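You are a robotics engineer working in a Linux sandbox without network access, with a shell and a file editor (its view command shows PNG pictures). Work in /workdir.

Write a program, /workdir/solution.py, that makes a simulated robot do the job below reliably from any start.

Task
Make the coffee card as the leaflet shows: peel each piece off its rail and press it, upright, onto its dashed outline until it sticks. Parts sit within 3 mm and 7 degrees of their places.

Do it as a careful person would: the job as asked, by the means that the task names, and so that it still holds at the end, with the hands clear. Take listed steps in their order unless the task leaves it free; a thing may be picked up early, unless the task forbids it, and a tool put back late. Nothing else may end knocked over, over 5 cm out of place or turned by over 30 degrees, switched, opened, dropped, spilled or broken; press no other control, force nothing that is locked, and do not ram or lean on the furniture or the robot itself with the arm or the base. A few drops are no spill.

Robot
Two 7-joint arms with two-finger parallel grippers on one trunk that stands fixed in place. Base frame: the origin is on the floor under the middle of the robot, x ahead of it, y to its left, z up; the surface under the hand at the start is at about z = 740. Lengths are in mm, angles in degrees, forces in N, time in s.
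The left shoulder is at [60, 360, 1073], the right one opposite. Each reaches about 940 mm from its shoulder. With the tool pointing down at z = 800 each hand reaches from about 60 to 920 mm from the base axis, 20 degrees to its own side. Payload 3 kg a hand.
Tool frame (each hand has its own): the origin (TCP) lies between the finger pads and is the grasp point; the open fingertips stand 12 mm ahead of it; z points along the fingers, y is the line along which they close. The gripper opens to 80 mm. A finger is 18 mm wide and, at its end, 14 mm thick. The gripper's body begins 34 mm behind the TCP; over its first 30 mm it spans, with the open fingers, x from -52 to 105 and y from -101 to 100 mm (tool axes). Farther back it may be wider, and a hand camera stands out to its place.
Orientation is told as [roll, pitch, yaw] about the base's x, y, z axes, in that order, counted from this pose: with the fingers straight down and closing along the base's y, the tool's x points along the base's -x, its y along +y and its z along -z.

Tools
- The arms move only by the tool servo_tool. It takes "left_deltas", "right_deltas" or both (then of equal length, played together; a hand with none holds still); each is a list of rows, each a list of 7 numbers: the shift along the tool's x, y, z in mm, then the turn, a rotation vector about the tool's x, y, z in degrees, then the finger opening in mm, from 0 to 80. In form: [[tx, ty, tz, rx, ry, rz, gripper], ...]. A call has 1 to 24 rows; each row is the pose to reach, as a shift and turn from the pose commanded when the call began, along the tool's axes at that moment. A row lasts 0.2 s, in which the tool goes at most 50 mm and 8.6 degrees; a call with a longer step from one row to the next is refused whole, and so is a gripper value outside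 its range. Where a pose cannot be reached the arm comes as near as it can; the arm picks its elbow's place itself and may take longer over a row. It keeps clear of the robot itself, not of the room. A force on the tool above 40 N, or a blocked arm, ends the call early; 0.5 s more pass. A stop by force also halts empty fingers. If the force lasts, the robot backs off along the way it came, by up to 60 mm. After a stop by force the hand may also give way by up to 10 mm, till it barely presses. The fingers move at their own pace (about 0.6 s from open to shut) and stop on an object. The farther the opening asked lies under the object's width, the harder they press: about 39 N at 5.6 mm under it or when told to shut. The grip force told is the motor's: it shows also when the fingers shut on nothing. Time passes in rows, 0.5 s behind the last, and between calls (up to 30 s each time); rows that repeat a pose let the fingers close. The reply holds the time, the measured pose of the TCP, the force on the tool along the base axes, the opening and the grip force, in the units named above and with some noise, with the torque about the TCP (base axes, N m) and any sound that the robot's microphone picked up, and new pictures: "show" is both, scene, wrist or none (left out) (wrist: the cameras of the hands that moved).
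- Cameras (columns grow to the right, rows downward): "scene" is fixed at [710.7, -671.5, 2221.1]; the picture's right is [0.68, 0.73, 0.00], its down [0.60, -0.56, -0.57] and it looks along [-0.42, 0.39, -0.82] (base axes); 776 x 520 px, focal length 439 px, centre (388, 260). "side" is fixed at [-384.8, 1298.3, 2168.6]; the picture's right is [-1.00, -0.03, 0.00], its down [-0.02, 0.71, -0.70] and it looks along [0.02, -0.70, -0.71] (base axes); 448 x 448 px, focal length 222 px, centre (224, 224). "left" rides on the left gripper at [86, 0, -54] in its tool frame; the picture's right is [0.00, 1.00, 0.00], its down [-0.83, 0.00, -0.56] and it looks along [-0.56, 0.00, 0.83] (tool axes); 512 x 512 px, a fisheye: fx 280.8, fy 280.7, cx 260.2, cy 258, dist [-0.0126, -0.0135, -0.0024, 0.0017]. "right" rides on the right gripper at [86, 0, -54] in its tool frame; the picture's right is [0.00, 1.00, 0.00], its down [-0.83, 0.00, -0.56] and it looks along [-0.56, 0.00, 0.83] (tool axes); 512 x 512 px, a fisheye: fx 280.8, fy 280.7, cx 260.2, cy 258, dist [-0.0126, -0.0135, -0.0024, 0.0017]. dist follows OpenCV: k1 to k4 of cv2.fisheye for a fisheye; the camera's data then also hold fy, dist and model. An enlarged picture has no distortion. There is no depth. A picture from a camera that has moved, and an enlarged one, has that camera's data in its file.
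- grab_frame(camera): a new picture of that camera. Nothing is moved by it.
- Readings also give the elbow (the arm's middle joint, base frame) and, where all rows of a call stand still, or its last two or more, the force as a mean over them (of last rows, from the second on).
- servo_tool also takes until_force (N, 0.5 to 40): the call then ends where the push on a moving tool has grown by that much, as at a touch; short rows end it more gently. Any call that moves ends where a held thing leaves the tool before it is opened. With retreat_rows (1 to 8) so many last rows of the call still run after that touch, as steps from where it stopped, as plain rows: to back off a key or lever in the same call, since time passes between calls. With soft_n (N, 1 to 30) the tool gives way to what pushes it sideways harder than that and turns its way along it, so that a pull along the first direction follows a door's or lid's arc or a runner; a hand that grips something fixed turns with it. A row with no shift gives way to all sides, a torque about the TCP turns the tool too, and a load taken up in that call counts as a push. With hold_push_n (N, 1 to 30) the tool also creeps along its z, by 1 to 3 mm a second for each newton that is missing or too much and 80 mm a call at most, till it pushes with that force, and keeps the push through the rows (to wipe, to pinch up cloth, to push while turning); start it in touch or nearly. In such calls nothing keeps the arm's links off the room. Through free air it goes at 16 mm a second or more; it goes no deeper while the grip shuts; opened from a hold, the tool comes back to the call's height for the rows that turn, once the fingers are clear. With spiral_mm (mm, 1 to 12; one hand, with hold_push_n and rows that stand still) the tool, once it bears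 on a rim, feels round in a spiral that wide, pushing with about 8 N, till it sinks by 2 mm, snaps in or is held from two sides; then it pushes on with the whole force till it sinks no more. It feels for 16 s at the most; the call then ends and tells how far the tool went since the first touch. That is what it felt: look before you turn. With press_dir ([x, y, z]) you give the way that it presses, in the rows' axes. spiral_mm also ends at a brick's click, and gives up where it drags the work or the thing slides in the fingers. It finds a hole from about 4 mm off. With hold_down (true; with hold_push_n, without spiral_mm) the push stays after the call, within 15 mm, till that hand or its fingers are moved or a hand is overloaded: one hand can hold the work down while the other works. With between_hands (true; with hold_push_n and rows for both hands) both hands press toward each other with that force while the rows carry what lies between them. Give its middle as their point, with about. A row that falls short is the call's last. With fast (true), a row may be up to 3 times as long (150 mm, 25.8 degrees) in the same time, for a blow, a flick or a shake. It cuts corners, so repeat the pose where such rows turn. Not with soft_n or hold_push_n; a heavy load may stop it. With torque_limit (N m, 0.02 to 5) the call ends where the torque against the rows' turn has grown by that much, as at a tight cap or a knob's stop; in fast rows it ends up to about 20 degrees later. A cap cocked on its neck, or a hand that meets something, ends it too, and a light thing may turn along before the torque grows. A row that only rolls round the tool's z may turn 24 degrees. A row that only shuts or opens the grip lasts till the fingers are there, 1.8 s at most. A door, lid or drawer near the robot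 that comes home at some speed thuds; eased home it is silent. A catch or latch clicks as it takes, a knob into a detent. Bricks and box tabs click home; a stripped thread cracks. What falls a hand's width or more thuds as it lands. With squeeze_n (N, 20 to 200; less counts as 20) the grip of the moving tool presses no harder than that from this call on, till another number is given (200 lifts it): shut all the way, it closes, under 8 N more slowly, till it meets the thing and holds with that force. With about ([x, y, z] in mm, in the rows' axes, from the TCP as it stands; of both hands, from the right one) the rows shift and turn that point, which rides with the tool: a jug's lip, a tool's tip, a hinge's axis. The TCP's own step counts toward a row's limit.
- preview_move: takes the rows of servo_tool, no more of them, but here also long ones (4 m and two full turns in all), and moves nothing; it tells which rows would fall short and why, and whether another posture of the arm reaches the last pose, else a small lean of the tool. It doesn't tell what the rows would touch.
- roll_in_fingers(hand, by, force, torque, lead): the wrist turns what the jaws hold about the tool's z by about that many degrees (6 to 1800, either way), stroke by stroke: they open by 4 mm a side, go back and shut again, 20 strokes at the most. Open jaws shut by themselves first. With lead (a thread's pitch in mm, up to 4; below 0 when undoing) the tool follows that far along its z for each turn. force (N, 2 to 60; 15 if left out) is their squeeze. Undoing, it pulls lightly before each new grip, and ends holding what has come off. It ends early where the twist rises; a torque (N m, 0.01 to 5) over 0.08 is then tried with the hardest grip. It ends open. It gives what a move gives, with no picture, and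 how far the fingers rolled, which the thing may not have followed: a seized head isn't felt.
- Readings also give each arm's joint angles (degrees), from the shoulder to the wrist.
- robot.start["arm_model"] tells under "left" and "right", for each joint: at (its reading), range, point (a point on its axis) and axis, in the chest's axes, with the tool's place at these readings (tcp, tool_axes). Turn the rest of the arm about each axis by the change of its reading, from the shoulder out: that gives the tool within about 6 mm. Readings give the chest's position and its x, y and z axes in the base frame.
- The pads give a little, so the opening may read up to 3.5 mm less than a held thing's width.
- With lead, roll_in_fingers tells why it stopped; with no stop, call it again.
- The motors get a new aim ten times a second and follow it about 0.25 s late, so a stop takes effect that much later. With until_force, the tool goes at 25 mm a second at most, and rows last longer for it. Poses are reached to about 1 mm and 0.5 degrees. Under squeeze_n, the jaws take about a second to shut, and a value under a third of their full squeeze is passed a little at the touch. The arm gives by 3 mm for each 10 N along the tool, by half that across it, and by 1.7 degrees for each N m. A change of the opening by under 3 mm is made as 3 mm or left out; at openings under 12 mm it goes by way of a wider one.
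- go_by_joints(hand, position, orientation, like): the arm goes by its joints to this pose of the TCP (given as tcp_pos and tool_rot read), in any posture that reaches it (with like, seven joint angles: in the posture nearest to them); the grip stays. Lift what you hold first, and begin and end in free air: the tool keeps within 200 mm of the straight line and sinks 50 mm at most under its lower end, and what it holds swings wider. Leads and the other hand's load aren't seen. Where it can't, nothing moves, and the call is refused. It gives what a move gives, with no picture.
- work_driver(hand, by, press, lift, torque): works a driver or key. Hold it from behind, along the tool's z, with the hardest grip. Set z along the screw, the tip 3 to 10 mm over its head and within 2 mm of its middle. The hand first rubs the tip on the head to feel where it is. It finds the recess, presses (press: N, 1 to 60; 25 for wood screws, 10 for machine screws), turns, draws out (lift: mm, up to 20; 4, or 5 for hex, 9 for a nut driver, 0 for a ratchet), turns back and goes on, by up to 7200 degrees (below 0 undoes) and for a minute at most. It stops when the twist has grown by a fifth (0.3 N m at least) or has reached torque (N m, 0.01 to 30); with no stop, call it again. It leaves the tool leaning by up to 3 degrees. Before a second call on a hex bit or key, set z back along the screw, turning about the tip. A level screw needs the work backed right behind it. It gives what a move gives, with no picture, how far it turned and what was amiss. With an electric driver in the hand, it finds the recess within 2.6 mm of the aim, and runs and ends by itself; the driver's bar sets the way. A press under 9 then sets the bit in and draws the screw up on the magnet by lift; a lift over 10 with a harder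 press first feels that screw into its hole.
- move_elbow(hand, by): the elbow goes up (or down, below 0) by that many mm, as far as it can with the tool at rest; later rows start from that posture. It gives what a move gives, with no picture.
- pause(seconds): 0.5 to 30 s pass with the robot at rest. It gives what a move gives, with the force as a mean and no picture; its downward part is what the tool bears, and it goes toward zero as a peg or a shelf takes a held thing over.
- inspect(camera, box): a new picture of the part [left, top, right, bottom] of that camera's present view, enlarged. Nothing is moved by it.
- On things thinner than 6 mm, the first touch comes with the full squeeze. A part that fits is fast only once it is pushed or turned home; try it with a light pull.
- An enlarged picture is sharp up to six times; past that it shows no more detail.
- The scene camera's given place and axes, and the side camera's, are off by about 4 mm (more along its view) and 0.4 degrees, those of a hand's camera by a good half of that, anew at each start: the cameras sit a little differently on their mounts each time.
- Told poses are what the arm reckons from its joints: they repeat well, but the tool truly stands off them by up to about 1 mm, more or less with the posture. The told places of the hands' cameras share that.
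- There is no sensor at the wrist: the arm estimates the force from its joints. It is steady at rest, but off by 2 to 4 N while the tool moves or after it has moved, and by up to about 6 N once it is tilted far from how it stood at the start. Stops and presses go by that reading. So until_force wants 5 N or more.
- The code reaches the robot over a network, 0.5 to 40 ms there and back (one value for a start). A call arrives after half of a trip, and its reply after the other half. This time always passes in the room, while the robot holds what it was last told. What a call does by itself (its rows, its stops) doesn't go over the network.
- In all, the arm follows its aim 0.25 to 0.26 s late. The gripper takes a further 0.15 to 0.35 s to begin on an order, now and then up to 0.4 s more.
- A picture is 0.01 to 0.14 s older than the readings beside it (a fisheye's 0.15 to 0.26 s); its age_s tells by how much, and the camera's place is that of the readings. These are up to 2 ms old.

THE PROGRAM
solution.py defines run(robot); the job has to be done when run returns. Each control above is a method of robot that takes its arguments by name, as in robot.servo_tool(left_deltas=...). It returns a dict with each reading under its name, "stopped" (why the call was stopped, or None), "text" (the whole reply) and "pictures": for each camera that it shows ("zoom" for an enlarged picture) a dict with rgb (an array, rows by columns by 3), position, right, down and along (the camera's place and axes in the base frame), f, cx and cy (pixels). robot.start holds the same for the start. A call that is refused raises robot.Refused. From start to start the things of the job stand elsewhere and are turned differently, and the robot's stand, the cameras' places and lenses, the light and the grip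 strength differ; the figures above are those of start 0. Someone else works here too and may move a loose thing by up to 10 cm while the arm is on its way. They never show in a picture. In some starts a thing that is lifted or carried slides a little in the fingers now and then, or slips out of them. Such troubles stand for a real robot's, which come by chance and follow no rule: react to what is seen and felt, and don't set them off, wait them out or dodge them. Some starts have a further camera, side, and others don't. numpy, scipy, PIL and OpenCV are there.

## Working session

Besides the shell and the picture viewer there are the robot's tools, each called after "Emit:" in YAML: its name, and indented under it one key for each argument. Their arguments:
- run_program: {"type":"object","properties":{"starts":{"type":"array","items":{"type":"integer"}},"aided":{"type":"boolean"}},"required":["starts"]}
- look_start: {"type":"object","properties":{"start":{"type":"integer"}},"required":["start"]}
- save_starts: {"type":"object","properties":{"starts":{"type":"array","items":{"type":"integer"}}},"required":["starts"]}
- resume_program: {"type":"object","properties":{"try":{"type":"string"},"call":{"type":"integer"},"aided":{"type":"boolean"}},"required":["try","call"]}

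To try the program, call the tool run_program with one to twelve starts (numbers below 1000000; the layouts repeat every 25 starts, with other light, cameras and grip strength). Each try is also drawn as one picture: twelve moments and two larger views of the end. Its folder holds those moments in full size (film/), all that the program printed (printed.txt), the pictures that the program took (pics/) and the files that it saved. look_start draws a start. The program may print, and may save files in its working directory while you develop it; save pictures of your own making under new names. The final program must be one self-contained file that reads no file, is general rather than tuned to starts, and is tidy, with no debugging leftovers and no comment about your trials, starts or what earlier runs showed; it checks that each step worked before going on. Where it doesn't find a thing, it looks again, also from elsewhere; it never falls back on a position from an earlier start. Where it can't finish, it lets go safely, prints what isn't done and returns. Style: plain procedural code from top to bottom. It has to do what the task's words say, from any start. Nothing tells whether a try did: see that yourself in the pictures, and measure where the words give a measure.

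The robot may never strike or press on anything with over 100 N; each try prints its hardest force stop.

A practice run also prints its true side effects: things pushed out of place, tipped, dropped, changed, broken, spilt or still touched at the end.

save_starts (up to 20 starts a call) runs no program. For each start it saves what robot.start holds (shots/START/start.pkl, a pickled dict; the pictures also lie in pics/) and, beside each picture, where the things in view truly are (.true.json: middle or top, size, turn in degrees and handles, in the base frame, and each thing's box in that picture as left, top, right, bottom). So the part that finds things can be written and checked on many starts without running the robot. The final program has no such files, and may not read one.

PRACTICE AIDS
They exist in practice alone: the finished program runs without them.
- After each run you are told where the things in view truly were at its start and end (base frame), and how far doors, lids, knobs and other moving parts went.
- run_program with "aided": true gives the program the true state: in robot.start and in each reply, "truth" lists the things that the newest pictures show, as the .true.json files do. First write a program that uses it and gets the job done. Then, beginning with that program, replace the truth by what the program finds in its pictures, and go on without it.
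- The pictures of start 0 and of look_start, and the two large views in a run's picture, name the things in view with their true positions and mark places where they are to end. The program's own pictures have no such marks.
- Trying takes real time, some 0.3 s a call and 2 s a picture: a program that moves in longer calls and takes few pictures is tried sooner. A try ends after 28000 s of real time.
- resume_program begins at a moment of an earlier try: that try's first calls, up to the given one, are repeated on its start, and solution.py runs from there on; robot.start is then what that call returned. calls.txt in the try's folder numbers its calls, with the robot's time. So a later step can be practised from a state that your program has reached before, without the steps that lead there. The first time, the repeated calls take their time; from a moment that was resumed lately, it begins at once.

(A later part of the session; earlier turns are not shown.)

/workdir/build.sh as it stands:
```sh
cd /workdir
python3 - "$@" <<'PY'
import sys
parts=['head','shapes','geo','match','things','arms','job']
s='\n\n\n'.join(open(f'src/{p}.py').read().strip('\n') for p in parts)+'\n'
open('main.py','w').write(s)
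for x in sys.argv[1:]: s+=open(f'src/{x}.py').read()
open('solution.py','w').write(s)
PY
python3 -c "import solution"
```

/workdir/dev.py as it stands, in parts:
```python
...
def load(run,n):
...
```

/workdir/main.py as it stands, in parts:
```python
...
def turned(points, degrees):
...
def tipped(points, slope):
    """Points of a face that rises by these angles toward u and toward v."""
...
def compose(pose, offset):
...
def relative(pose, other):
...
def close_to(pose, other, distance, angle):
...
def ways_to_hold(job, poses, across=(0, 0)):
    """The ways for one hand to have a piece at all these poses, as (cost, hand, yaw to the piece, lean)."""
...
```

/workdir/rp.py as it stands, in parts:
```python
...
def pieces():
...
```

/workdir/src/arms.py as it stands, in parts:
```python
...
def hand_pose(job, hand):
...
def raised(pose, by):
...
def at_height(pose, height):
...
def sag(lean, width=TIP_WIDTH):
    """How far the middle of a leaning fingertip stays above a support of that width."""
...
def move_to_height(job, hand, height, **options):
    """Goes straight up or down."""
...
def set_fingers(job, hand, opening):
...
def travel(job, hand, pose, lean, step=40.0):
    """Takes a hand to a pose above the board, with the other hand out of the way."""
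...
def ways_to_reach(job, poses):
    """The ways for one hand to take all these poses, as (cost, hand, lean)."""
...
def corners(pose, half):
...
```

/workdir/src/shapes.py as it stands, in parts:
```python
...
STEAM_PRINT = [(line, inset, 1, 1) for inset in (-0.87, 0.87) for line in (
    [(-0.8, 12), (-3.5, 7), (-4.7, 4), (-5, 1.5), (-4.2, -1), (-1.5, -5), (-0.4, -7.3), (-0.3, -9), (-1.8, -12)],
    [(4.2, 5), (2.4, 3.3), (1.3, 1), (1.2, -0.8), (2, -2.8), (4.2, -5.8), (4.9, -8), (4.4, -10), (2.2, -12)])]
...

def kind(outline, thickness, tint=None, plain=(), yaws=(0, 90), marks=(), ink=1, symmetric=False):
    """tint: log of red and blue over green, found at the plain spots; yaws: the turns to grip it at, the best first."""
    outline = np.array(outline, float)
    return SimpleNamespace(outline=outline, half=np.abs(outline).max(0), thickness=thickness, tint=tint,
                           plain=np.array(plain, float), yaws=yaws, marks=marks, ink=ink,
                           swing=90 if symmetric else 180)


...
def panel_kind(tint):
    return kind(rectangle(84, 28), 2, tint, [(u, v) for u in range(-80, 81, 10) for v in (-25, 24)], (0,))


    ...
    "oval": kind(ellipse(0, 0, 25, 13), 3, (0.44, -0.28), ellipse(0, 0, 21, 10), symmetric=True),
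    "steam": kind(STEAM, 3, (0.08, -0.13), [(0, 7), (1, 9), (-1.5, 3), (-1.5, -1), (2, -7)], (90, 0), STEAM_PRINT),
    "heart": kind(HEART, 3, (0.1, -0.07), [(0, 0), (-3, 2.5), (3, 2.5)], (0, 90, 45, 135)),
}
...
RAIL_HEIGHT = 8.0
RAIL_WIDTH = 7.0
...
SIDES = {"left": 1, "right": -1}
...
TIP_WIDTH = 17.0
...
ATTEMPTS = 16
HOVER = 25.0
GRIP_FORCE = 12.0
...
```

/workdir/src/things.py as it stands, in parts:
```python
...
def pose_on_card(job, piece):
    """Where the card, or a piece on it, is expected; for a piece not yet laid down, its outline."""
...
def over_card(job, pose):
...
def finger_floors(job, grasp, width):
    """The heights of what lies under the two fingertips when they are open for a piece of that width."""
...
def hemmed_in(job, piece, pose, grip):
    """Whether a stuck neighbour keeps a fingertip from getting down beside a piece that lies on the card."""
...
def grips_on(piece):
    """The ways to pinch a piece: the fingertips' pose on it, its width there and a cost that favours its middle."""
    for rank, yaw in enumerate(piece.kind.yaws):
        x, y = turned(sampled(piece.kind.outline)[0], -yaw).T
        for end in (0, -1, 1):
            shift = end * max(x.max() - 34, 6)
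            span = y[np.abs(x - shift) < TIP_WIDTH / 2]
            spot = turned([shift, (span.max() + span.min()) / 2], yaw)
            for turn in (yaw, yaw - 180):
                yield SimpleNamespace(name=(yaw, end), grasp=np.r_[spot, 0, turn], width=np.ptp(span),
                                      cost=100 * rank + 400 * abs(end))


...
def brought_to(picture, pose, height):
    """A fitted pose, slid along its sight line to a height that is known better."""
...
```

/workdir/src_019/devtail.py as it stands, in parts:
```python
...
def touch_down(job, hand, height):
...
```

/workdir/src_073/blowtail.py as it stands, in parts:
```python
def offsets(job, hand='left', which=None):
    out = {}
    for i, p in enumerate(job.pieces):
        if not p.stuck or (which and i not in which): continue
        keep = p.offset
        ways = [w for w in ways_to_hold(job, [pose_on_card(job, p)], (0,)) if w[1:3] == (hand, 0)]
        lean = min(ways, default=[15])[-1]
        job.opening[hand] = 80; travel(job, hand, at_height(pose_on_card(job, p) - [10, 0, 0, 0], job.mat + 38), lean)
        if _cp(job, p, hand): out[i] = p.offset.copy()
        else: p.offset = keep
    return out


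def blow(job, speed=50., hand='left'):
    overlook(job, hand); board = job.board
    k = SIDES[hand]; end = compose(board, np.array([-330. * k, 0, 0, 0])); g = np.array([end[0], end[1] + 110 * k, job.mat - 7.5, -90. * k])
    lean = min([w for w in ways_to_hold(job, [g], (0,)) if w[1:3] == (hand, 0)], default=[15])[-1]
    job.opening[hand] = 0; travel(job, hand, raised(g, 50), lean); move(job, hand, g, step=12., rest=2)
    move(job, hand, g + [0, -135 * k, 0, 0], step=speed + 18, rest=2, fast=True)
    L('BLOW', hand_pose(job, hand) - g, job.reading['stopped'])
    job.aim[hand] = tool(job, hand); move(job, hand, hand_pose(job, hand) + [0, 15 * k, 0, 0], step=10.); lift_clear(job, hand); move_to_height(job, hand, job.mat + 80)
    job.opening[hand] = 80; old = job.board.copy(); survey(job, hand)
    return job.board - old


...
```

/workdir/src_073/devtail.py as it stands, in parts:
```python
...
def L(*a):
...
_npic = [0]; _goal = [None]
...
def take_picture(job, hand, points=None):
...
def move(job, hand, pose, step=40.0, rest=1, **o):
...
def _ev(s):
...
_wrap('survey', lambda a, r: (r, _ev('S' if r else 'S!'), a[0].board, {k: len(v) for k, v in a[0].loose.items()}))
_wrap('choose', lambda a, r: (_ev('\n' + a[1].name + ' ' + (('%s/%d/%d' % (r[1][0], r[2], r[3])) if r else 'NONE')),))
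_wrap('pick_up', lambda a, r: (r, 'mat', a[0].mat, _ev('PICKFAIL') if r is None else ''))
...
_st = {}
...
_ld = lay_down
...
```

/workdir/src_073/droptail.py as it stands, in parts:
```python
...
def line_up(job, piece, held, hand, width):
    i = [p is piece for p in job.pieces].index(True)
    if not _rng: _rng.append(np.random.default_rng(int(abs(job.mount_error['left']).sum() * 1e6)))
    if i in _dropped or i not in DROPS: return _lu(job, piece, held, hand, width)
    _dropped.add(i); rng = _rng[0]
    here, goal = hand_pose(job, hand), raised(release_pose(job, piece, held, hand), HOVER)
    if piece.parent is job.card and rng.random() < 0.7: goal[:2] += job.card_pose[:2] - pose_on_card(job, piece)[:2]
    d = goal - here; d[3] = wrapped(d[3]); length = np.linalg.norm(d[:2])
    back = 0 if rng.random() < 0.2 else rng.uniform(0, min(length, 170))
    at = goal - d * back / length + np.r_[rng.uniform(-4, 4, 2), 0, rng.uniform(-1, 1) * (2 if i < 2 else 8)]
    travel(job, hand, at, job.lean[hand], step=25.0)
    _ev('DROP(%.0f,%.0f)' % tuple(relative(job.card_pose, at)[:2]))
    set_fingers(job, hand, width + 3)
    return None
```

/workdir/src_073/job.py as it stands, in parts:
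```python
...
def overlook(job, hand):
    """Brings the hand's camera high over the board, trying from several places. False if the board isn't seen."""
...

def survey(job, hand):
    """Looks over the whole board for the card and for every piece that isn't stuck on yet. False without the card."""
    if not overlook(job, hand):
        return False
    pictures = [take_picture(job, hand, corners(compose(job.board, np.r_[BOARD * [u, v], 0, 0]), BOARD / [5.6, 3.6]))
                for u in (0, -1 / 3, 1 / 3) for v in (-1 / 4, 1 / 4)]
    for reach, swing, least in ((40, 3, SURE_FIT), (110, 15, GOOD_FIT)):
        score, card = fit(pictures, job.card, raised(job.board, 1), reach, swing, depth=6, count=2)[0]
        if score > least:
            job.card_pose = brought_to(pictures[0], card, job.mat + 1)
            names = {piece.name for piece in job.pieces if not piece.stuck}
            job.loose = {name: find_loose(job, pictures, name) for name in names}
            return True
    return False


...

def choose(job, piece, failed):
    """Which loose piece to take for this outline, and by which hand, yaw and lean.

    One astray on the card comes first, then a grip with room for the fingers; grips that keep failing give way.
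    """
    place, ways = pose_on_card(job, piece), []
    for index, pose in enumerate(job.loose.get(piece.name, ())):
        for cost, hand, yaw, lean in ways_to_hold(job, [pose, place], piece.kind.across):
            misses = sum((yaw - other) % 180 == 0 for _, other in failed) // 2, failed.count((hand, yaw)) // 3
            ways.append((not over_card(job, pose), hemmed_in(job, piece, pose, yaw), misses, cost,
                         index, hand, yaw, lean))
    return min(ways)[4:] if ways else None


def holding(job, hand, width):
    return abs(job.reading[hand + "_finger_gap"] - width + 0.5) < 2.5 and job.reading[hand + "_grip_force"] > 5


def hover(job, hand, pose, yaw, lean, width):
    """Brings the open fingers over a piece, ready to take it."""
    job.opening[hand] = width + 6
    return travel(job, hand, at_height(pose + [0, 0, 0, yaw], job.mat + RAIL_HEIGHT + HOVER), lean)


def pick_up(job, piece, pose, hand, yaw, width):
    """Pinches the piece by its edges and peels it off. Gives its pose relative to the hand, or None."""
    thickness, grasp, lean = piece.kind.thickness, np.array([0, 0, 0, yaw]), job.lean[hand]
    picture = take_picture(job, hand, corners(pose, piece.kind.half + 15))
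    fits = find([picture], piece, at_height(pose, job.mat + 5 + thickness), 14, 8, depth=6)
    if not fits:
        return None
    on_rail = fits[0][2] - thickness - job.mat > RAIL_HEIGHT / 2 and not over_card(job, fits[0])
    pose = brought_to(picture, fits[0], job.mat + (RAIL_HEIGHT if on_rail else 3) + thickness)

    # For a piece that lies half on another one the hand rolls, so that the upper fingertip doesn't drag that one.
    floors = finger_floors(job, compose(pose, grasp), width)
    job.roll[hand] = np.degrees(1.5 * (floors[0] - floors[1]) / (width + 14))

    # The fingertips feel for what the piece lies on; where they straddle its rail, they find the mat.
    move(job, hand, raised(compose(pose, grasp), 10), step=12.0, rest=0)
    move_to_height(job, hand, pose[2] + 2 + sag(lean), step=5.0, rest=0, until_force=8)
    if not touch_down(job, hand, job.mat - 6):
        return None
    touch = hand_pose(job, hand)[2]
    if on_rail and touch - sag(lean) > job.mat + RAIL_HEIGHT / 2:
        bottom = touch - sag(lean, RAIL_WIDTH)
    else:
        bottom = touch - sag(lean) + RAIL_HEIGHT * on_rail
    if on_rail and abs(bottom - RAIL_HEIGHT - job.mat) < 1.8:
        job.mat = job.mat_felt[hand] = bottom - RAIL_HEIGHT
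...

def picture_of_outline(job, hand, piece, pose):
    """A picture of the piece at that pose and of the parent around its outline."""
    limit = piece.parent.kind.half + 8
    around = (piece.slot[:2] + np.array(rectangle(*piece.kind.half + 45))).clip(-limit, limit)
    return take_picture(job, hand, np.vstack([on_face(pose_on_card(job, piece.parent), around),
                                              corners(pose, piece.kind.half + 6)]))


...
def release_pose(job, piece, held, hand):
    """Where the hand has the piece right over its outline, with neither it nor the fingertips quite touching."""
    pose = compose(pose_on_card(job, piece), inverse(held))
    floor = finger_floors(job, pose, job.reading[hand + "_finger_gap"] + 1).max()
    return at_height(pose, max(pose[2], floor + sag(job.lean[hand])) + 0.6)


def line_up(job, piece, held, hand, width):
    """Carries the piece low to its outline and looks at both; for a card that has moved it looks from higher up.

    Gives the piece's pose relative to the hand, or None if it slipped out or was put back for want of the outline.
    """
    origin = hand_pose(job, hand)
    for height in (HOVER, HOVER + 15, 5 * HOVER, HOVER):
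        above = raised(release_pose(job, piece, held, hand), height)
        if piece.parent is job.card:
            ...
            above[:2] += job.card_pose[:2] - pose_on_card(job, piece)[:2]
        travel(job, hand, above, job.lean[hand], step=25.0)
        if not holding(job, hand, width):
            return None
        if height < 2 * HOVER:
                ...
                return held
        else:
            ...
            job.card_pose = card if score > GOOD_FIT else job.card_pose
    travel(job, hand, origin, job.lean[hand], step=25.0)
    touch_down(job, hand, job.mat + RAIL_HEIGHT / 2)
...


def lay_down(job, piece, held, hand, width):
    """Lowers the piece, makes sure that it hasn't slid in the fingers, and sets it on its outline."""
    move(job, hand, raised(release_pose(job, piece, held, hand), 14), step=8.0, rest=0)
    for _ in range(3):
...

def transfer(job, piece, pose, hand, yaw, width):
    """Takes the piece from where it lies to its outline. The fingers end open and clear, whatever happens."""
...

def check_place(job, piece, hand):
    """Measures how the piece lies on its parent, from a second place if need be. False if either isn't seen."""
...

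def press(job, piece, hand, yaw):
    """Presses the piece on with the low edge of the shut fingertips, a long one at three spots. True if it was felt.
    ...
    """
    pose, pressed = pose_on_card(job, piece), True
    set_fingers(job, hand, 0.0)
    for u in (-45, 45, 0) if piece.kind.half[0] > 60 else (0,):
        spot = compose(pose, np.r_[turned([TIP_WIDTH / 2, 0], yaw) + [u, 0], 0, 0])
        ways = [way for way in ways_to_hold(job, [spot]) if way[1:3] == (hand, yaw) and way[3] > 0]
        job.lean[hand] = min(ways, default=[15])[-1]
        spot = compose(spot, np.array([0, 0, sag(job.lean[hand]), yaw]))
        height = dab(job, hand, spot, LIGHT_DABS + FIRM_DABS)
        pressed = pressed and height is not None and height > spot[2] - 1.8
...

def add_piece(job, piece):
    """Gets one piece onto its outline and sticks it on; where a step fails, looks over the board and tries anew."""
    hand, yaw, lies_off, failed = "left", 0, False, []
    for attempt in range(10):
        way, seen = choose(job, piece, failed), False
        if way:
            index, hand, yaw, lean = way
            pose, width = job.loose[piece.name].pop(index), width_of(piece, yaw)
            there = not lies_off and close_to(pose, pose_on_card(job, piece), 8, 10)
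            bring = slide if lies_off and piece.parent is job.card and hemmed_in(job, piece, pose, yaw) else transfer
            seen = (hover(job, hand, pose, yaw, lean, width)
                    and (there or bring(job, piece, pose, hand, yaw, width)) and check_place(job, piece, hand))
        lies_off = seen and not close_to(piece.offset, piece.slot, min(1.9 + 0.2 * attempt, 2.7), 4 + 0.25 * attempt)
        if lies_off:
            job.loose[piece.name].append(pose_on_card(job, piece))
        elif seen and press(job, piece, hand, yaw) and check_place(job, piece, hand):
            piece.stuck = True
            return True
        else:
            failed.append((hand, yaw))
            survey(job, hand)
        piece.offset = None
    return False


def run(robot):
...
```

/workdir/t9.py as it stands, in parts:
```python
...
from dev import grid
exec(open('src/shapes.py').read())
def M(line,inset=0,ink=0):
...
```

```bash
cd /workdir && python3 - <<'EOF'
def sub(f,a,b,n=1):
    s=open(f).read(); assert s.count(a)>=1,(f,a); assert n==0 or s.count(a)==n,(f,a,s.count(a)); open(f,'w').write(s.replace(a,b))
def between(f,a,b,new):
    s=open(f).read(); i=s.index(a); j=s.index(b,i); open(f,'w').write(s[:i]+new+s[j:])
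f='src/shapes.py'
sub(f,'''def kind(outline, thickness, tint=None, plain=(), yaws=(0, 90), marks=(), ink=1, symmetric=False):
    """tint: log of red and blue over green, found at the plain spots; yaws: the turns to grip it at, the best first."""''','''def kind(outline, thickness, tint=None, plain=(), yaws=((0, 0), (90, 100)), marks=(), ink=1, symmetric=False):
    """tint: log of red and blue over green, found at the plain spots; yaws: turns to grip it at, each with a cost."""''')
sub(f,'''for v in (-25, 24)], (0,))''','''for v in (-25, 24)], [(0, 0)])''')
sub(f,''' (2, -7)], (90, 0), STEAM_PRINT),''',''' (2, -7)],
                  [(90, 0), (0, 100)], STEAM_PRINT),''')
sub(f,'(3, 2.5)], (0, 90, 45, 135))','(3, 2.5)], [(0, 0), (90, 4), (45, 100), (135, 100)])')
f='src/things.py'
sub(f,'for rank, yaw in enumerate(piece.kind.yaws):','for yaw, cost in piece.kind.yaws:')
sub(f,'cost=100 * rank + 400 * abs(end))','cost=cost + 200 * abs(end))')
f='src/job.py'
sub(f,'''def survey(job, hand):
    """Looks over the whole board for the card and for every piece that isn't stuck on yet. False without the card."""
    if not overlook(job, hand):
        return False
''','''def survey(job, hand, aside=0.0):
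    """Looks over the whole board for the card and for every piece that isn't stuck on yet. False without the card."""
    if not overlook(job, hand):
        return False
    if aside:
        travel(job, hand, hand_pose(job, hand) + [0, aside * SIDES[hand], 0, 0], 0.0)
''')
between(f,'def choose','def picture_of_outline','''def choose(job, piece, failed):
    """Which loose piece to take for this outline, and by which grip, hand and lean. None if there is none.

    One astray on the card comes first, then a grip with room for the fingers; grips that have failed give way.
    """
    place, ways = pose_on_card(job, piece), []
    for index, pose in enumerate(job.loose.get(piece.name, ())):
        for grip in grips_on(piece):
            rank = not over_card(job, pose), hemmed_in(job, piece, pose, grip)
            misses = [other.hand for other in failed[1:] if other and other.name == grip.name]
            for cost, hand, lean in ways_to_reach(job, [compose(pose, grip.grasp), compose(place, grip.grasp)]):
                cost += grip.cost + np.linalg.norm((pose - place)[:2]) / 10
                ways.append(((*rank, len(misses), misses.count(hand), cost),
                             SimpleNamespace(**vars(grip), index=index, hand=hand, lean=lean)))
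    return min(ways, key=lambda way: way[0])[1] if ways else None


def holding(job, grip):
    gap, force = job.reading[grip.hand + "_finger_gap"], job.reading[grip.hand + "_grip_force"]
    return abs(gap - grip.width + 0.5) < 2.5 and force > 5


def hover(job, pose, grip):
    """Brings the open fingers over a piece, ready to take it."""
    job.opening[grip.hand] = grip.width + 6
    return travel(job, grip.hand, at_height(compose(pose, grip.grasp), job.mat + RAIL_HEIGHT + HOVER), grip.lean)


def pick_up(job, piece, pose, grip):
    """Pinches the piece by its edges and peels it off. Gives its pose relative to the hand, or None."""
    hand, lean, thickness = grip.hand, grip.lean, piece.kind.thickness
    picture = take_picture(job, hand, corners(pose, piece.kind.half + 15))
    pose = find_lying(picture, piece, at_height(pose, job.mat + 5 + thickness))
    if pose is None:
        return None
    level = not piece.slope.any()
    on_rail = level and pose[2] - thickness - job.mat > RAIL_HEIGHT / 2 and not over_card(job, pose)
    if level:
        pose = brought_to(picture, pose, job.mat + (RAIL_HEIGHT if on_rail else 3) + thickness)

    # For a piece that lies half on another one the hand rolls, so that the upper fingertip doesn't drag that one.
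    floors = finger_floors(job, compose(pose, grip.grasp), grip.width)
    job.roll[hand] = np.degrees(1.5 * (floors[0] - floors[1]) / (grip.width + 14))

    # The fingertips feel for what the piece lies on; where they straddle its rail, they find the mat.
    move(job, hand, raised(compose(pose, grip.grasp), 10), step=12.0, rest=0)
    free = move_to_height(job, hand, pose[2] + 2 + sag(lean), step=5.0, rest=0, until_force=8)
    if free and not touch_down(job, hand, job.mat - 6):
        return None
    touch = hand_pose(job, hand)[2]
    if on_rail and touch - sag(lean) > job.mat + RAIL_HEIGHT / 2:
        bottom = touch - sag(lean, RAIL_WIDTH)
    else:
        bottom = touch - sag(lean) + RAIL_HEIGHT * on_rail
    if on_rail and abs(bottom - RAIL_HEIGHT - job.mat) < 1.8:
        job.mat = job.mat_felt[hand] = bottom - RAIL_HEIGHT
    if level:
        pose = brought_to(picture, pose, bottom + thickness)

    move(job, hand, at_height(compose(pose, grip.grasp), max(bottom - 0.5, touch + 0.2)), step=4.0, rest=0)
    set_fingers(job, hand, grip.width + 2)
    set_fingers(job, hand, grip.width - 2)
    while 1.5 < job.reading[hand + "_grip_force"] < GRIP_FORCE and job.opening[hand] > grip.width - 7:
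        set_fingers(job, hand, job.opening[hand] - 3)
    held = relative(hand_pose(job, hand), pose)
    if not holding(job, grip):
        return None
    move_to_height(job, hand, bottom + 4, step=1.5, rest=0)
    move_to_height(job, hand, job.mat + RAIL_HEIGHT + HOVER, step=8.0, rest=0)
    return held if holding(job, grip) else None


''')
sub(f,'''    free = move_to_height(job, hand, pose[2] + 2 + sag(lean), step=5.0, rest=0, until_force=8)
    if free and not touch_down(job, hand, job.mat - 6):''','''    move_to_height(job, hand, pose[2] + 2 + sag(lean), step=5.0, rest=0, until_force=8)
    if not touch_down(job, hand, job.mat - 6):''')
sub(f,'''    return at_height(pose, max(pose[2], floor + sag(job.lean[hand])) + 0.6)''','''    droop = -tipped(piece.kind.outline, piece.slope)[:, 2].min()
    return at_height(pose, max(pose[2] + droop, floor + sag(job.lean[hand])) + 0.6)''')
sub(f,'def line_up(job, piece, held, hand, width):','def line_up(job, piece, held, grip):')
sub(f,'    origin = hand_pose(job, hand)\n','    hand, origin = grip.hand, hand_pose(job, grip.hand)\n')
sub(f,'travel(job, hand, above, job.lean[hand], step=25.0)','travel(job, hand, above, grip.lean, step=25.0)')
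sub(f,'travel(job, hand, origin, job.lean[hand], step=25.0)','travel(job, hand, origin, grip.lean, step=25.0)')
sub(f,'holding(job, hand, width)','holding(job, grip)',2)
sub(f,'''def lay_down(job, piece, held, hand, width):
    """Lowers the piece, makes sure that it hasn't slid in the fingers, and sets it on its outline."""
''','''def lay_down(job, piece, held, grip):
    """Lowers the piece, makes sure that it hasn't slid in the fingers, and sets it on its outline."""
    hand = grip.hand
''')
between(f,'def transfer','def check_place','''def transfer(job, piece, pose, grip):
    """Takes the piece from where it lies to its outline. The fingers end open and clear, whatever happens."""
    held = pick_up(job, piece, pose, grip)
    job.roll[grip.hand] = 0.0
    if held is not None:
        held = line_up(job, piece, held, grip)
    laid = held is not None and lay_down(job, piece, held, grip)
    set_fingers(job, grip.hand, grip.width + 6)
    move_to_height(job, grip.hand, job.mat + RAIL_HEIGHT + HOVER, step=8.0, rest=2)
    piece.slope = np.zeros(2)
    return laid


def slide(job, piece, pose, grip):
    """Slides a panel that lies hemmed in on the card to its outline, with both fingertips on its face."""
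    hand = grip.hand
    set_fingers(job, hand, grip.width - 36)
    move(job, hand, raised(compose(pose, grip.grasp), 5), step=8.0, rest=0)
    touched = touch_down(job, hand, pose[2] - 3)
    if touched:
        height = hand_pose(job, hand)[2] - 1
        move_to_height(job, hand, height)
        move(job, hand, at_height(compose(pose_on_card(job, piece), grip.grasp), height), step=0.8, rest=2)
        move_to_height(job, hand, height + 6, step=2.0, rest=0)
    job.opening[hand] = grip.width + 6
    move_to_height(job, hand, job.mat + RAIL_HEIGHT + HOVER, step=8.0, rest=2)
    return touched


''')
sub(f,'def press(job, piece, hand, yaw):','def press(job, piece, grip):')
sub(f,'    pose, pressed = pose_on_card(job, piece), True\n','    hand, yaw, pose, pressed = grip.hand, grip.grasp[3], pose_on_card(job, piece), True\n')
sub(f,'''        spot = compose(pose, np.r_[turned([TIP_WIDTH / 2, 0], yaw) + [u, 0], 0, 0])
        ways = [way for way in ways_to_hold(job, [spot]) if way[1:3] == (hand, yaw) and way[3] > 0]
        job.lean[hand] = min(ways, default=[15])[-1]
        spot = compose(spot, np.array([0, 0, sag(job.lean[hand]), yaw]))
''','''        spot = compose(pose, np.r_[turned([TIP_WIDTH / 2, 0], yaw) + [u, 0], 0, yaw])
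        ways = [way for way in ways_to_reach(job, [spot]) if way[1] == hand and way[2] > 0]
        job.lean[hand] = min(ways, default=[15])[-1]
        spot = raised(spot, sag(job.lean[hand]))
''')
between(f,'def add_piece','def run','''def add_piece(job, piece):
    """Gets one piece onto its outline and sticks it on; where a step fails, looks over the board and tries anew."""
    lies_off, failed = False, []
    for attempt in range(ATTEMPTS):
        grip, seen = choose(job, piece, failed), False
        if grip:
            pose = job.loose[piece.name].pop(grip.index)
            there = not lies_off and len(failed) % 2 == 1 and close_to(pose, pose_on_card(job, piece), 8, 10)
            bring = slide if lies_off and piece.parent is job.card and hemmed_in(job, piece, pose, grip) else transfer
            seen = (hover(job, pose, grip) and (there or bring(job, piece, pose, grip))
                    and check_place(job, piece, grip.hand))
        lies_off = seen and not close_to(piece.offset, piece.slot, min(1.9 + 0.2 * attempt, 2.7), min(4 + attempt / 4, 6))
        if lies_off:
            job.loose[piece.name].append(pose_on_card(job, piece))
        elif seen and press(job, piece, grip) and check_place(job, piece, grip.hand):
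            piece.stuck = True
            return True
        else:
            survey(job, grip.hand if grip else "left", aside=60.0 * (len(failed) % 3))
            failed.append(grip)
        piece.offset = None
    return False


''')
f='src/devtail.py'
sub(f,"(('%s/%d/%d' % (r[1][0], r[2], r[3])) if r else 'NONE')","(('%s/%d/%d%s' % (r.hand[0], r.grasp[3], r.lean, ' -+'[::1][(0,2,1)[r.name[1]]].strip())) if r else 'NONE')")
sub(f,"""def lay_down(job, piece, held, hand, width):
    r = _ld(job, piece, held, hand, width); _st['tips'] = hand_pose(job, hand) if r else None; return r""","""def lay_down(job, piece, held, grip):
    r = _ld(job, piece, held, grip); _st['tips'] = hand_pose(job, grip.hand) if r else None; return r
_fl = find_lying
def find_lying(picture, piece, guess):
    r = _fl(picture, piece, guess)
    if piece.slope.any() or r is None: L('    lying', r, piece.slope, _ev('slope(%.0f,%.0f)%s@%d' % (*piece.slope, '' if r is not None else 'NOFIT', _npic[0])))
    return r""")
f='src/blowtail.py'
sub(f,"ways_to_hold(job, [pose_on_card(job, p)], (0,)) if w[1:3] == (hand, 0)]","ways_to_reach(job, [pose_on_card(job, p)]) if w[1] == hand]")
sub(f,"ways_to_hold(job, [g], (0,)) if w[1:3] == (hand, 0)]","ways_to_reach(job, [g]) if w[1] == hand]")
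f='src/droptail.py'
sub(f,"def line_up(job, piece, held, hand, width):\n","def line_up(job, piece, held, grip):\n    hand, width = grip.hand, grip.width\n")
sub(f,"_lu(job, piece, held, hand, width)","_lu(job, piece, held, grip)")
sub(f,"rng.uniform(0, min(length, 170))","rng.uniform(0, max(length - 70, 0))")
EOF
sh build.sh && cat > t31.py <<'EOF'
from rp import *
for bx in (670,690,720,740):
  for by in (0,60,110,170):
    card,ps=pieces()
    job=SimpleNamespace(card=card,pieces=ps,card_pose=np.array([bx,by,752,-90.]),mat=751.,shoulder={h:np.array([60.,360.*s,1073]) for h,s in SIDES.items()})
    P=lambda u,v:compose(job.card_pose,np.array([u,v,10,0.]))
    job.loose={'white panel':[P(-195,-95)],'tan panel':[P(-195,0)],'yellow cup':[P(170,-85)],'teal cup':[P(225,-85)],'red cup':[P(280,-85)],'banner':[P(-180,90)],'oval':[P(-270,90)],'steam':[P(u,0) for u in (170,225,280)],'heart':[P(u,80) for u in (170,225,280)]}
    out=[]
    for p in ps:
        g=choose(job,p,[])
        if g is None: out.append('NONE'); continue
        q=job.loose[p.name].pop(g.index); p.stuck=True; p.offset=p.slot
        out.append('%s%d/%d%s'%(g.hand[0],g.grasp[3],g.lean,'@%d'%relative(job.card_pose,q)[0] if p.name in('steam','heart') else ''))
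    print(bx,by,*out)
for p in ps[:8]+ps[-1:]: print(p.name,[(g.name,g.grasp[:2].round(1).tolist(),round(g.width,1)) for g in grips_on(p)][::2])
EOF
python3 t31.py
```

```text
670 0 l0/0 l0/0 r-180/0 r-180/0 r-180/0 l0/0 l0/0 r90/0@170 r90/0@225 r90/0@280 r-180/0@170 r-180/0@225 r-180/0@280
670 60 l0/0 l0/0 r-180/0 r-180/0 r-180/0 l0/0 l0/0 l90/0@170 r90/0@225 r90/0@280 r-180/0@170 r-180/0@225 r-180/0@280
670 110 l0/0 l0/0 l0/0 l0/0 l0/0 l0/0 l0/0 l90/0@170 r90/0@225 r90/0@280 r-180/0@170 r-180/0@225 r-180/0@280
670 170 l0/0 l0/0 l0/0 l0/0 l0/0 l0/0 l0/0 l90/0@170 l90/0@225 l90/0@280 l0/0@170 r-180/0@225 r-180/0@280
690 0 l0/0 l0/0 r-180/0 r-180/0 r-180/0 l0/0 l0/0 r90/0@170 r90/0@225 r90/0@280 r-180/0@170 r-180/0@225 r-180/0@280
690 60 l0/0 l0/0 r-180/0 r-180/0 r-180/0 l0/0 l0/0 l90/0@170 r90/0@225 r90/0@280 r-180/0@170 r-180/0@225 r-180/0@280
690 110 l0/0 l0/0 l0/0 l0/0 l0/0 l0/0 l0/0 l90/0@170 r90/0@225 r90/0@280 r-180/10@170 r-180/0@225 r-180/0@280
690 170 l0/0 l0/0 l0/0 l0/0 l0/0 l0/0 l0/0 l90/0@170 l90/0@225 l90/0@280 l0/5@170 r-180/0@225 r-180/0@280
720 0 l0/0 l0/0 r-180/0 r-180/0 r-180/0 l0/0 l0/0 r90/5@170 r90/0@225 r90/0@280 r-180/0@170 r-180/0@225 r-180/0@280
720 60 l0/0 l0/0 r-180/0 r-180/0 r-180/5 l0/0 l0/0 l90/10@170 r90/0@225 r90/0@280 r-180/5@170 r-180/0@225 r-180/0@280
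720 110 l0/0 l0/0 l0/0 l0/0 l0/0 l0/0 l0/0 l90/0@170 r90/10@225 r90/0@280 r90/15@170 r-180/0@225 r-180/0@280
720 170 l0/0 l0/0 l0/0 l0/0 l0/0 l0/0 l0/0 l90/0@170 l90/0@225 l90/10@280 l90/15@170 r-180/10@225 r-180/0@280
740 0 l0/0 l0/5 r-180/0 r-180/0 r-180/0 l0/5 l0/0 r90/15@170 r90/0@225 r90/0@280 r-180/0@170 r-180/0@225 r-180/0@280
740 60 l0/0 l0/0 r-180/0 r-180/0 r-180/15 l0/0 l0/0 l90/15@170 r90/5@225 r90/0@280 r-180/15@170 r-180/0@225 r-180/0@280
740 110 l0/0 l0/0 l0/0 l0/0 l0/5 l0/0 l0/0 l90/5@170 r90/15@225 r90/10@280 r135/15@170 r-180/0@280 r-180/0@225
740 170 l0/0 l0/0 l0/0 l0/0 l0/0 l0/0 l0/0 l90/0@170 l90/5@225 l90/15@280 l90/15@170 r90/15@225 r-180/5@280
white panel [((0, 0), [0.0, 0.0], np.float64(56.0)), ((0, -1), [-50.0, 0.0], np.float64(56.0)), ((0, 1), [50.0, 0.0], np.float64(56.0))]
tan panel [((0, 0), [0.0, 0.0], np.float64(56.0)), ((0, -1), [-50.0, 0.0], np.float64(56.0)), ((0, 1), [50.0, 0.0], np.float64(56.0))]
yellow cup [((0, 0), [0.0, -0.0], np.float64(28.0)), ((0, -1), [-6.0, -0.0], np.float64(28.0)), ((0, 1), [6.0, -0.0], np.float64(28.0)), ((90, 0), [0.6, -0.0], np.float64(31.1)), ((90, -1), [0.0, -6.0], np.float64(32.3)), ((90, 1), [1.0, 6.0], np.float64(30.3))]
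teal cup [((0, 0), [0.0, -0.0], np.float64(28.0)), ((0, -1), [-6.0, -0.0], np.float64(28.0)), ((0, 1), [6.0, -0.0], np.float64(28.0)), ((90, 0), [0.6, -0.0], np.float64(31.1)), ((90, -1), [0.0, -6.0], np.float64(32.3)), ((90, 1), [1.0, 6.0], np.float64(30.3))]
red cup [((0, 0), [0.0, -0.0], np.float64(28.0)), ((0, -1), [-6.0, -0.0], np.float64(28.0)), ((0, 1), [6.0, -0.0], np.float64(28.0)), ((90, 0), [0.6, -0.0], np.float64(31.1)), ((90, -1), [0.0, -6.0], np.float64(32.3)), ((90, 1), [1.0, 6.0], np.float64(30.3))]
banner [((0, 0), [0.0, 0.0], np.float64(16.0)), ((0, -1), [-6.0, 0.0], np.float64(16.0)), ((0, 1), [6.0, 0.0], np.float64(16.0)), ((90, 0), [-0.0, 0.0], np.float64(59.9)), ((90, -1), [-0.0, -6.0], np.float64(59.9)), ((90, 1), [0.0, 6.0], np.float64(59.8))]
oval [((0, 0), [0.0, -0.0], np.float64(26.0)), ((0, -1), [-6.0, -0.0], np.float64(26.0)), ((0, 1), [6.0, -0.0], np.float64(26.0)), ((90, 0), [0.0, -0.0], np.float64(50.0)), ((90, -1), [0.0, -6.0], np.float64(50.0)), ((90, 1), [0.0, 6.0], np.float64(50.0))]
steam [((90, 0), [0.0, -0.0], np.float64(15.5)), ((90, -1), [0.0, -6.0], np.float64(15.5)), ((90, 1), [-0.4, 6.0], np.float64(14.6)), ((0, 0), [0.0, -0.0], np.float64(29.7)), ((0, -1), [-6.0, -0.0], np.float64(29.7)), ((0, 1), [6.0, -0.0], np.float64(29.7))]
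heart [((0, 0), [0.0, 0.0], np.float64(12.1)), ((0, -1), [-6.0, 0.0], np.float64(12.1)), ((0, 1), [6.0, 0.0], np.float64(12.1)), ((90, 0), [-0.0, 0.0], np.float64(13.3)), ((90, -1), [0.0, -6.0], np.float64(13.2)), ((90, 1), [-0.0, 6.0], np.float64(13.3)), ((45, 0), [-1.0, 1.0], np.float64(11.9)), ((45, -1), [-5.3, -3.2], np.float64(11.9)), ((45, 1), [3.1, 5.4], np.float64(11.6)), ((135, 0), [1.0, 1.0], np.float64(11.9)), ((135, -1), [5.3, -3.2], np.float64(11.9)), ((135, 1), [-3.1, 5.4], np.float64(11.6))]
```

```bash
cd /workdir && for d in runs/0[4-7]*_start*; do [ -f $d/log.txt ] && echo ${d##*start} $(grep -m1 "survey => True" $d/log.txt | sed 's/.*True S \(\[[^]]*\]\).*/\1/') $(grep -h "^heart\|^steam\|^red" $d/sum.txt | awk '{print ($1=="red")?$3:$2}' | tr '\n' ' '); done | awk 'NF>8' | sort -n | uniq -w3
```

```text
15 [727.02, 57.8, 751.0, -90.0] l/0/0 l/90/10 r/90/0 r/90/0 r/180/10 r/180/0 r/180/0
16 [681.02, 109.66, 751.0, -90.0] l/0/0 l/90/0 r/90/0 r/90/0 r/180/5 r/180/0 r/180/0
17 [678.88, 112.76, 751.0, -90.0] l/0/0 l/90/0 l/90/0 r/90/0 r/180/5 r/180/0 r/180/0
18 [678.91, 114.69, 751.0, -90.0] l/0/0 l/90/0 l/90/0 r/90/0 r/180/5 r/180/0 r/180/0
19 [676.63, 10.21, 751.0, -90.0] r/180/0 r/90/0 r/90/0 r/90/0 r/180/0 r/180/0 r/180/0
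20 [679.76, 59.61, 751.0, -90.0] l/0/0 l/90/0 r/90/0 r/90/0 r/180/0 r/180/0 r/180/0
21 [680.06, 59.59, 751.0, -90.0] l/0/0 l/90/0 r/90/0 r/90/0 r/180/0 r/180/0 r/180/0
22 [678.37, 8.77, 751.0, -90.0] r/180/0 r/90/0 r/90/0 r/90/0 r/180/0 r/180/0 r/180/0
25 [678.55, 54.94, 751.0, -90.0] l/0/0 l/90/0 r/90/0 r/90/0 r/180/0 r/180/0 r/180/0
26 [677.72, 158.39, 751.0, -90.0] l/0/0 l/90/0 l/90/0 l/90/0 l/0/0 r/180/0 r/180/0
27 [678.5, 56.7, 751.0, -90.0] l/0/0 l/90/0 r/90/0 r/90/0 r/180/0 r/180/0 r/180/0
28 [729.19, 10.03, 751.0, -90.0] r/180/0 r/90/10 r/90/0 r/90/0 r/180/0 r/180/0 r/180/0
29 [727.76, 60.52, 751.0, -90.0] l/0/0 l/90/10 r/90/5 r/90/0 r/180/10 r/180/0 r/180/0
30 [678.82, 62.4, 751.0, -90.0] l/0/0 l/90/0 r/90/0 r/90/0 r/180/0 r/180/0 r/180/0
31 [680.11, 57.6, 751.0, -90.0] l/0/0 l/90/0 r/90/0 r/90/0 r/180/0 r/180/0 r/180/0 r/180/0
32 [729.05, 159.4, 751.0, -90.0] l/0/0 l/90/0 l/90/0 l/90/15 l/90/15 r/90/10 r/90/5
33 [679.39, 57.15, 751.0, -90.29] l/0/0 l/90/0 r/90/0 r/90/0 r/180/0 r/180/0 r/180/0
35 [680.07, 110.56, 751.0, -90.0] l/0/0 l/90/0 r/90/0 r/90/0 r/180/5 r/180/0 r/180/0grep: runs/042_start6/sum.txt: No such file or directory
grep: runs/044_start6/sum.txt: No such file or directory
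```

```bash
cd /workdir && python3 - <<'EOF'
import glob,json
seen={}
for f in sorted(glob.glob('shots/*/pics/*scene*.true.json')):
    s=int(f.split('/')[1]); j=json.load(open(f))
    t=j if isinstance(j,list) else j.get('things',j)
    for o in (t if isinstance(t,list) else [dict(v,name=k) for k,v in t.items()]):
        if 'board' in o.get('name','') or 'mat' in o.get('name',''): seen[s]=o
for s in sorted(seen): print(s,{k:v for k,v in seen[s].items() if k in('middle','top','turn')})
EOF
```

```text
0 {}
1 {}
2 {}
3 {}
4 {}
5 {}
6 {}
7 {}
8 {}
9 {}
10 {}
11 {}
12 {}
13 {}
14 {}
15 {}
16 {}
17 {}
18 {}
19 {}
20 {}
21 {}
22 {}
23 {}
24 {}
25 {}
26 {}
27 {}
28 {}
29 {}
30 {}
31 {}
32 {}
33 {}
34 {}
35 {}
36 {}
37 {}
38 {}
39 {}
40 {}
41 {}
42 {}
43 {}
44 {}
```

```bash
cd /workdir && python3 - <<'EOF'
import glob,json
seen={}
for f in sorted(glob.glob('shots/*/pics/*scene*.true.json')):
    s=int(f.split('/')[1]); j=json.load(open(f))
    t=j if isinstance(j,list) else j.get('things',j)
    for o in (t if isinstance(t,list) else [dict(v,name=k) for k,v in t.items()]):
        if 'board' in o.get('name','') or 'mat' in o.get('name',''): seen[s]=o
print(seen[0])
k=[k for k in seen[0] if 'mid' in k or 'cent' in k or 'top' in k][0]
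print(' | '.join('%d %s'%(s,[round(x) for x in seen[s][k][:2]]) for s in sorted(seen)))
EOF
```

```text
{'name': 'green project board', 'centre': [680.0, 60.0, 749.0], 'size': [660.0, 300.0, 19.0], 'yaw': -90.0, 'tilt': 0, 'foot_top_z': [740.0, 759.0], 'box': [438, 293, 624, 485]}
0 [680, 60] | 1 [680, 160] | 2 [680, 60] | 3 [730, 10] | 4 [730, 60] | 5 [680, 60] | 6 [680, 60] | 7 [730, 160] | 8 [680, 60] | 9 [680, 110] | 10 [680, 110] | 11 [680, 10] | 12 [730, 60] | 13 [680, 60] | 14 [730, 60] | 15 [730, 60] | 16 [680, 110] | 17 [680, 110] | 18 [680, 110] | 19 [680, 10] | 20 [680, 60] | 21 [680, 60] | 22 [680, 10] | 23 [730, 10] | 24 [680, 160] | 25 [680, 60] | 26 [680, 160] | 27 [680, 60] | 28 [730, 10] | 29 [730, 60] | 30 [680, 60] | 31 [680, 60] | 32 [730, 160] | 33 [680, 60] | 34 [680, 110] | 35 [680, 110] | 36 [680, 10] | 37 [730, 60] | 38 [680, 60] | 39 [730, 60] | 40 [730, 60] | 41 [680, 110] | 42 [680, 110] | 43 [680, 110] | 44 [680, 10]
```

```bash
cd /workdir && sh build.sh devtail blowtail droptail
```

```text
(no output)
```

Emit:
run_program:
  starts: [34,36,37,38]

```text
start 34: the program ran to its end; ended at 1912 s after 1476 calls; force stops 0; side effects: none; picture: runs/074_start34/film.png
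truly, at the start (base frame, mm): tan ribbed panel middle [680.0, 335.0, 760.0], turned -90.0 degrees; white lower panel middle [585.0, 335.0, 760.0], turned -90.0 degrees; red cup cutout middle [595.0, -115.0, 761.0], turned -90.0 degrees; steam cutout middle [680.0, -116.0, 761.0], turned -90.0 degrees; teal cup cutout middle [595.0, -170.0, 761.0], turned -90.0 degrees; steam cutout middle [680.0, -171.0, 761.0], turned -90.0 degrees; small heart cutout middle [760.0, -170.0, 761.0], turned -90.0 degrees; yellow cup cutout middle [595.0, -60.0, 761.0], turned -90.0 degrees; steam cutout middle [680.0, -61.0, 761.0], turned -90.0 degrees; oval coffee label middle [770.0, 380.0, 761.0], turned -90.0 degrees; pink greeting banner middle [770.0, 290.0, 761.0], turned -90.0 degrees; large brown card middle [680.0, 110.0, 751.0], turned -90.0 degrees; green project board middle [680.0, 110.0, 749.0], turned -90.0 degrees
truly, at the end (base frame, mm): tan ribbed panel middle [708.0, 75.0, 753.0], turned -90.0 degrees; white lower panel middle [647.0, 74.0, 753.0], turned -90.0 degrees; red cup cutout middle [653.0, 140.0, 755.0], turned -90.0 degrees; steam cutout middle [699.0, 49.0, 755.0], turned -89.0 degrees; small heart cutout middle [652.0, 49.0, 758.0], turned -92.0 degrees; teal cup cutout middle [654.0, 47.0, 755.0], turned -90.0 degrees; steam cutout middle [700.0, 12.0, 755.0], turned -88.0 degrees; small heart cutout middle [651.0, 11.0, 758.0], turned -90.0 degrees; yellow cup cutout middle [653.0, 10.0, 755.0], turned -90.0 degrees; steam cutout middle [699.0, 141.0, 755.0], turned -90.0 degrees; small heart cutout middle [652.0, 142.0, 758.0], turned -89.0 degrees; oval coffee label middle [653.0, 93.0, 755.0], turned -90.0 degrees; pink greeting banner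 middle [720.0, 95.0, 755.0], turned -90.0 degrees; large brown card middle [678.0, 74.0, 751.0], turned -90.0 degrees; green project board middle [679.0, 73.0, 749.0], turned -90.0 degrees; coffee card leaflet middle [960.0, 156.0, 873.0], turned -94.0 degrees
board [ -0. -35.] slips 0:0.2 1:0.3 2:0.1 3:0.2 4:0.1 5:0.1 6:0.1 7:0.1 8:0.1 9:0.1 10:0.0 11:0.0 12:0.0
S S S S S S S S SLID(-0.8,0.8,-7) S S S SLID(-0.1,0.3,-5) S HELD? HELD? S SLID(0.8,-0.5,6) S PICKFAIL S PICKFAIL S PICKFAIL S SLID(-1.1,-0.6,-11) SLID(1.4,1.4,11) UNSEEN S S

start 36: the program ran to its end; ended at 2500 s after 1767 calls; force stops 0; side effects: none; picture: runs/074_start36/film.png
truly, at the start (base frame, mm): tan ribbed panel middle [680.0, 235.0, 760.0], turned -90.0 degrees; white lower panel middle [585.0, 235.0, 760.0], turned -90.0 degrees; red cup cutout middle [595.0, -215.0, 761.0], turned -90.0 degrees; steam cutout middle [680.0, -216.0, 761.0], turned -90.0 degrees; small heart cutout middle [760.0, -215.0, 761.0], turned -90.0 degrees; teal cup cutout middle [595.0, -270.0, 761.0], turned -90.0 degrees; steam cutout middle [680.0, -271.0, 761.0], turned -90.0 degrees; small heart cutout middle [760.0, -270.0, 761.0], turned -90.0 degrees; yellow cup cutout middle [595.0, -160.0, 761.0], turned -90.0 degrees; steam cutout middle [680.0, -161.0, 761.0], turned -90.0 degrees; small heart cutout middle [760.0, -160.0, 761.0], turned -90.0 degrees; oval coffee label middle [770.0, 280.0, 761.0], turned -90.0 degrees; pink greeting banner middle [770.0, 190.0, 761.0], turned -90.0 degrees; large brown card middle [680.0, 10.0, 751.0], turned -90.0 degrees; green project board middle [680.0, 10.0, 749.0], turned -90.0 degrees; coffee card leaflet middle [953.0, 36.0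, 873.0], turned -88.0 degrees
truly, at the end (base frame, mm): tan ribbed panel middle [708.0, -26.0, 753.0], turned -89.0 degrees; white lower panel middle [647.0, -26.0, 753.0], turned -90.0 degrees; red cup cutout middle [653.0, 40.0, 755.0], turned -91.0 degrees; steam cutout middle [700.0, -53.0, 755.0], turned -89.0 degrees; small heart cutout middle [651.0, -53.0, 758.0], turned -90.0 degrees; teal cup cutout middle [652.0, -54.0, 755.0], turned -91.0 degrees; steam cutout middle [701.0, -91.0, 755.0], turned -90.0 degrees; small heart cutout middle [651.0, -91.0, 758.0], turned -90.0 degrees; yellow cup cutout middle [652.0, -92.0, 755.0], turned -90.0 degrees; steam cutout middle [698.0, 40.0, 755.0], turned -90.0 degrees; small heart cutout middle [653.0, 42.0, 758.0], turned -92.0 degrees; oval coffee label middle [653.0, -7.0, 755.0], turned -90.0 degrees; pink greeting banner middle [720.0, -7.0, 755.0], turned -86.0 degrees; large brown card middle [678.0, -27.0, 751.0], turned -90.0 degrees; green project board middle [679.0, -27.0, 749.0], turned -90.0 degrees; coffee card leaflet middle [953.0, 36.0, 873.0], turned -88.0 degrees
board [ -0. -37.] slips 0:0.2 1:0.1 2:0.2 3:0.0 4:0.1 5:0.0 6:0.1 7:0.0 8:0.1 9:0.1 10:0.0 11:0.0 12:0.0
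S S S PICKFAIL S S SLID(-4.8,-0.2,1) S PICKFAIL S PICKFAIL S PICKFAIL S PICKFAIL S PICKFAIL S PICKFAIL S PICKFAIL S PICKFAIL S PICKFAIL S PICKFAIL S PICKFAIL S PICKFAIL S PICKFAIL S S S PICKFAIL S S S SLID(0.4,-0.2,-6) S S PICKFAIL S PICKFAIL S PICKFAIL S PICKFAIL S PICKFAIL S PICKFAIL S PICKFAIL S PICKFAIL S PICKFAIL S SLID(0.3,-0.4,6) S S S S

start 37: the program ran to its end; ended at 1975 s after 1457 calls; force stops 0; side effects: none; picture: runs/074_start37/film.png
truly, at the start (base frame, mm): tan ribbed panel middle [730.0, 285.0, 760.0], turned -90.0 degrees; white lower panel middle [635.0, 285.0, 760.0], turned -90.0 degrees; red cup cutout middle [645.0, -165.0, 761.0], turned -90.0 degrees; steam cutout middle [730.0, -165.0, 761.0], turned -90.0 degrees; teal cup cutout middle [645.0, -220.0, 761.0], turned -90.0 degrees; steam cutout middle [730.0, -220.0, 761.0], turned -90.0 degrees; yellow cup cutout middle [645.0, -110.0, 761.0], turned -90.0 degrees; steam cutout middle [730.0, -110.0, 761.0], turned -90.0 degrees; oval coffee label middle [820.0, 330.0, 761.0], turned -90.0 degrees; pink greeting banner middle [820.0, 240.0, 761.0], turned -90.0 degrees; large brown card middle [730.0, 60.0, 751.0], turned -90.0 degrees; green project board middle [730.0, 60.0, 749.0], turned -90.0 degrees
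truly, at the end (base frame, mm): tan ribbed panel middle [758.0, 23.0, 753.0], turned -89.0 degrees; white lower panel middle [697.0, 22.0, 753.0], turned -90.0 degrees; red cup cutout middle [702.0, 89.0, 755.0], turned -90.0 degrees; steam cutout middle [749.0, -3.0, 755.0], turned -89.0 degrees; small heart cutout middle [702.0, -4.0, 758.0], turned -90.0 degrees; teal cup cutout middle [703.0, -6.0, 755.0], turned -90.0 degrees; steam cutout middle [750.0, -41.0, 755.0], turned -89.0 degrees; small heart cutout middle [702.0, -40.0, 758.0], turned -87.0 degrees; yellow cup cutout middle [703.0, -42.0, 755.0], turned -89.0 degrees; steam cutout middle [749.0, 89.0, 755.0], turned -89.0 degrees; small heart cutout middle [701.0, 92.0, 758.0], turned -86.0 degrees; oval coffee label middle [702.0, 43.0, 755.0], turned -90.0 degrees; pink greeting banner middle [769.0, 43.0, 755.0], turned -89.0 degrees; large brown card middle [728.0, 22.0, 751.0], turned -90.0 degrees; green project board middle [728.0, 22.0, 749.0], turned -90.0 degrees; coffee card leaflet middle [998.0, 6.0, 873.0], turned -91.0 degrees
board [ -0. -38.] slips 0:0.2 1:0.1 2:0.1 3:0.1 4:0.2 5:0.2 6:0.7 7:0.1 8:0.4 9:0.3 10:0.0 11:0.0 12:0.0
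S S PICKFAIL S PICKFAIL S S S S S PICKFAIL S S PICKFAIL S S LAYFAIL S S SLID(-0.1,0.2,-5) S SLID(-0.2,0.3,-5) S PICKFAIL S S S S SLID(-2.1,-1.0,-22) SLID(1.8,2.0,12) S

start 38: the program ran to its end; ended at 1752 s after 1340 calls; force stops 0; side effects: none; picture: runs/074_start38/film.png
truly, at the start (base frame, mm): tan ribbed panel middle [680.0, 285.0, 760.0], turned -90.0 degrees; white lower panel middle [585.0, 285.0, 760.0], turned -90.0 degrees; red cup cutout middle [595.0, -165.0, 761.0], turned -90.0 degrees; steam cutout middle [680.0, -166.0, 761.0], turned -90.0 degrees; small heart cutout middle [760.0, -165.0, 761.0], turned -90.0 degrees; teal cup cutout middle [595.0, -220.0, 761.0], turned -90.0 degrees; steam cutout middle [680.0, -221.0, 761.0], turned -90.0 degrees; small heart cutout middle [760.0, -220.0, 761.0], turned -90.0 degrees; yellow cup cutout middle [595.0, -110.0, 761.0], turned -90.0 degrees; steam cutout middle [680.0, -111.0, 761.0], turned -90.0 degrees; small heart cutout middle [760.0, -110.0, 761.0], turned -90.0 degrees; oval coffee label middle [770.0, 330.0, 761.0], turned -90.0 degrees; pink greeting banner middle [770.0, 240.0, 761.0], turned -90.0 degrees; large brown card middle [680.0, 60.0, 751.0], turned -90.0 degrees; green project board middle [680.0, 60.0, 749.0], turned -90.0 degrees
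truly, at the end (base frame, mm): tan ribbed panel middle [706.0, 32.0, 753.0], turned -89.0 degrees; white lower panel middle [647.0, 28.0, 753.0], turned -90.0 degrees; red cup cutout middle [654.0, 93.0, 755.0], turned -91.0 degrees; steam cutout middle [698.0, 5.0, 755.0], turned -90.0 degrees; small heart cutout middle [652.0, 3.0, 758.0], turned -91.0 degrees; teal cup cutout middle [652.0, 0.0, 755.0], turned -90.0 degrees; steam cutout middle [698.0, -32.0, 755.0], turned -89.0 degrees; small heart cutout middle [652.0, -35.0, 758.0], turned -89.0 degrees; yellow cup cutout middle [652.0, -36.0, 755.0], turned -90.0 degrees; steam cutout middle [696.0, 98.0, 755.0], turned -89.0 degrees; small heart cutout middle [653.0, 95.0, 758.0], turned -91.0 degrees; oval coffee label middle [653.0, 47.0, 755.0], turned -90.0 degrees; pink greeting banner middle [717.0, 52.0, 755.0], turned -89.0 degrees; large brown card middle [678.0, 28.0, 751.0], turned -90.0 degrees; green project board middle [678.0, 27.0, 749.0], turned -90.0 degrees; coffee card leaflet middle [967.0, 128.0, 873.0], turned -91.0 degrees
board [  1. -33.] slips 0:0.4 1:4.4 2:0.2 3:0.0 4:0.1 5:0.1 6:0.2 7:0.1 8:0.0 9:0.1 10:0.0 11:0.0 12:0.0
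S S S S PICKFAIL S SLID(-0.1,-2.1,8) S PICKFAIL S SLID(-0.5,-1.7,7) S S S PICKFAIL S S S SLID(0.0,-0.6,-7) S S S S S
```

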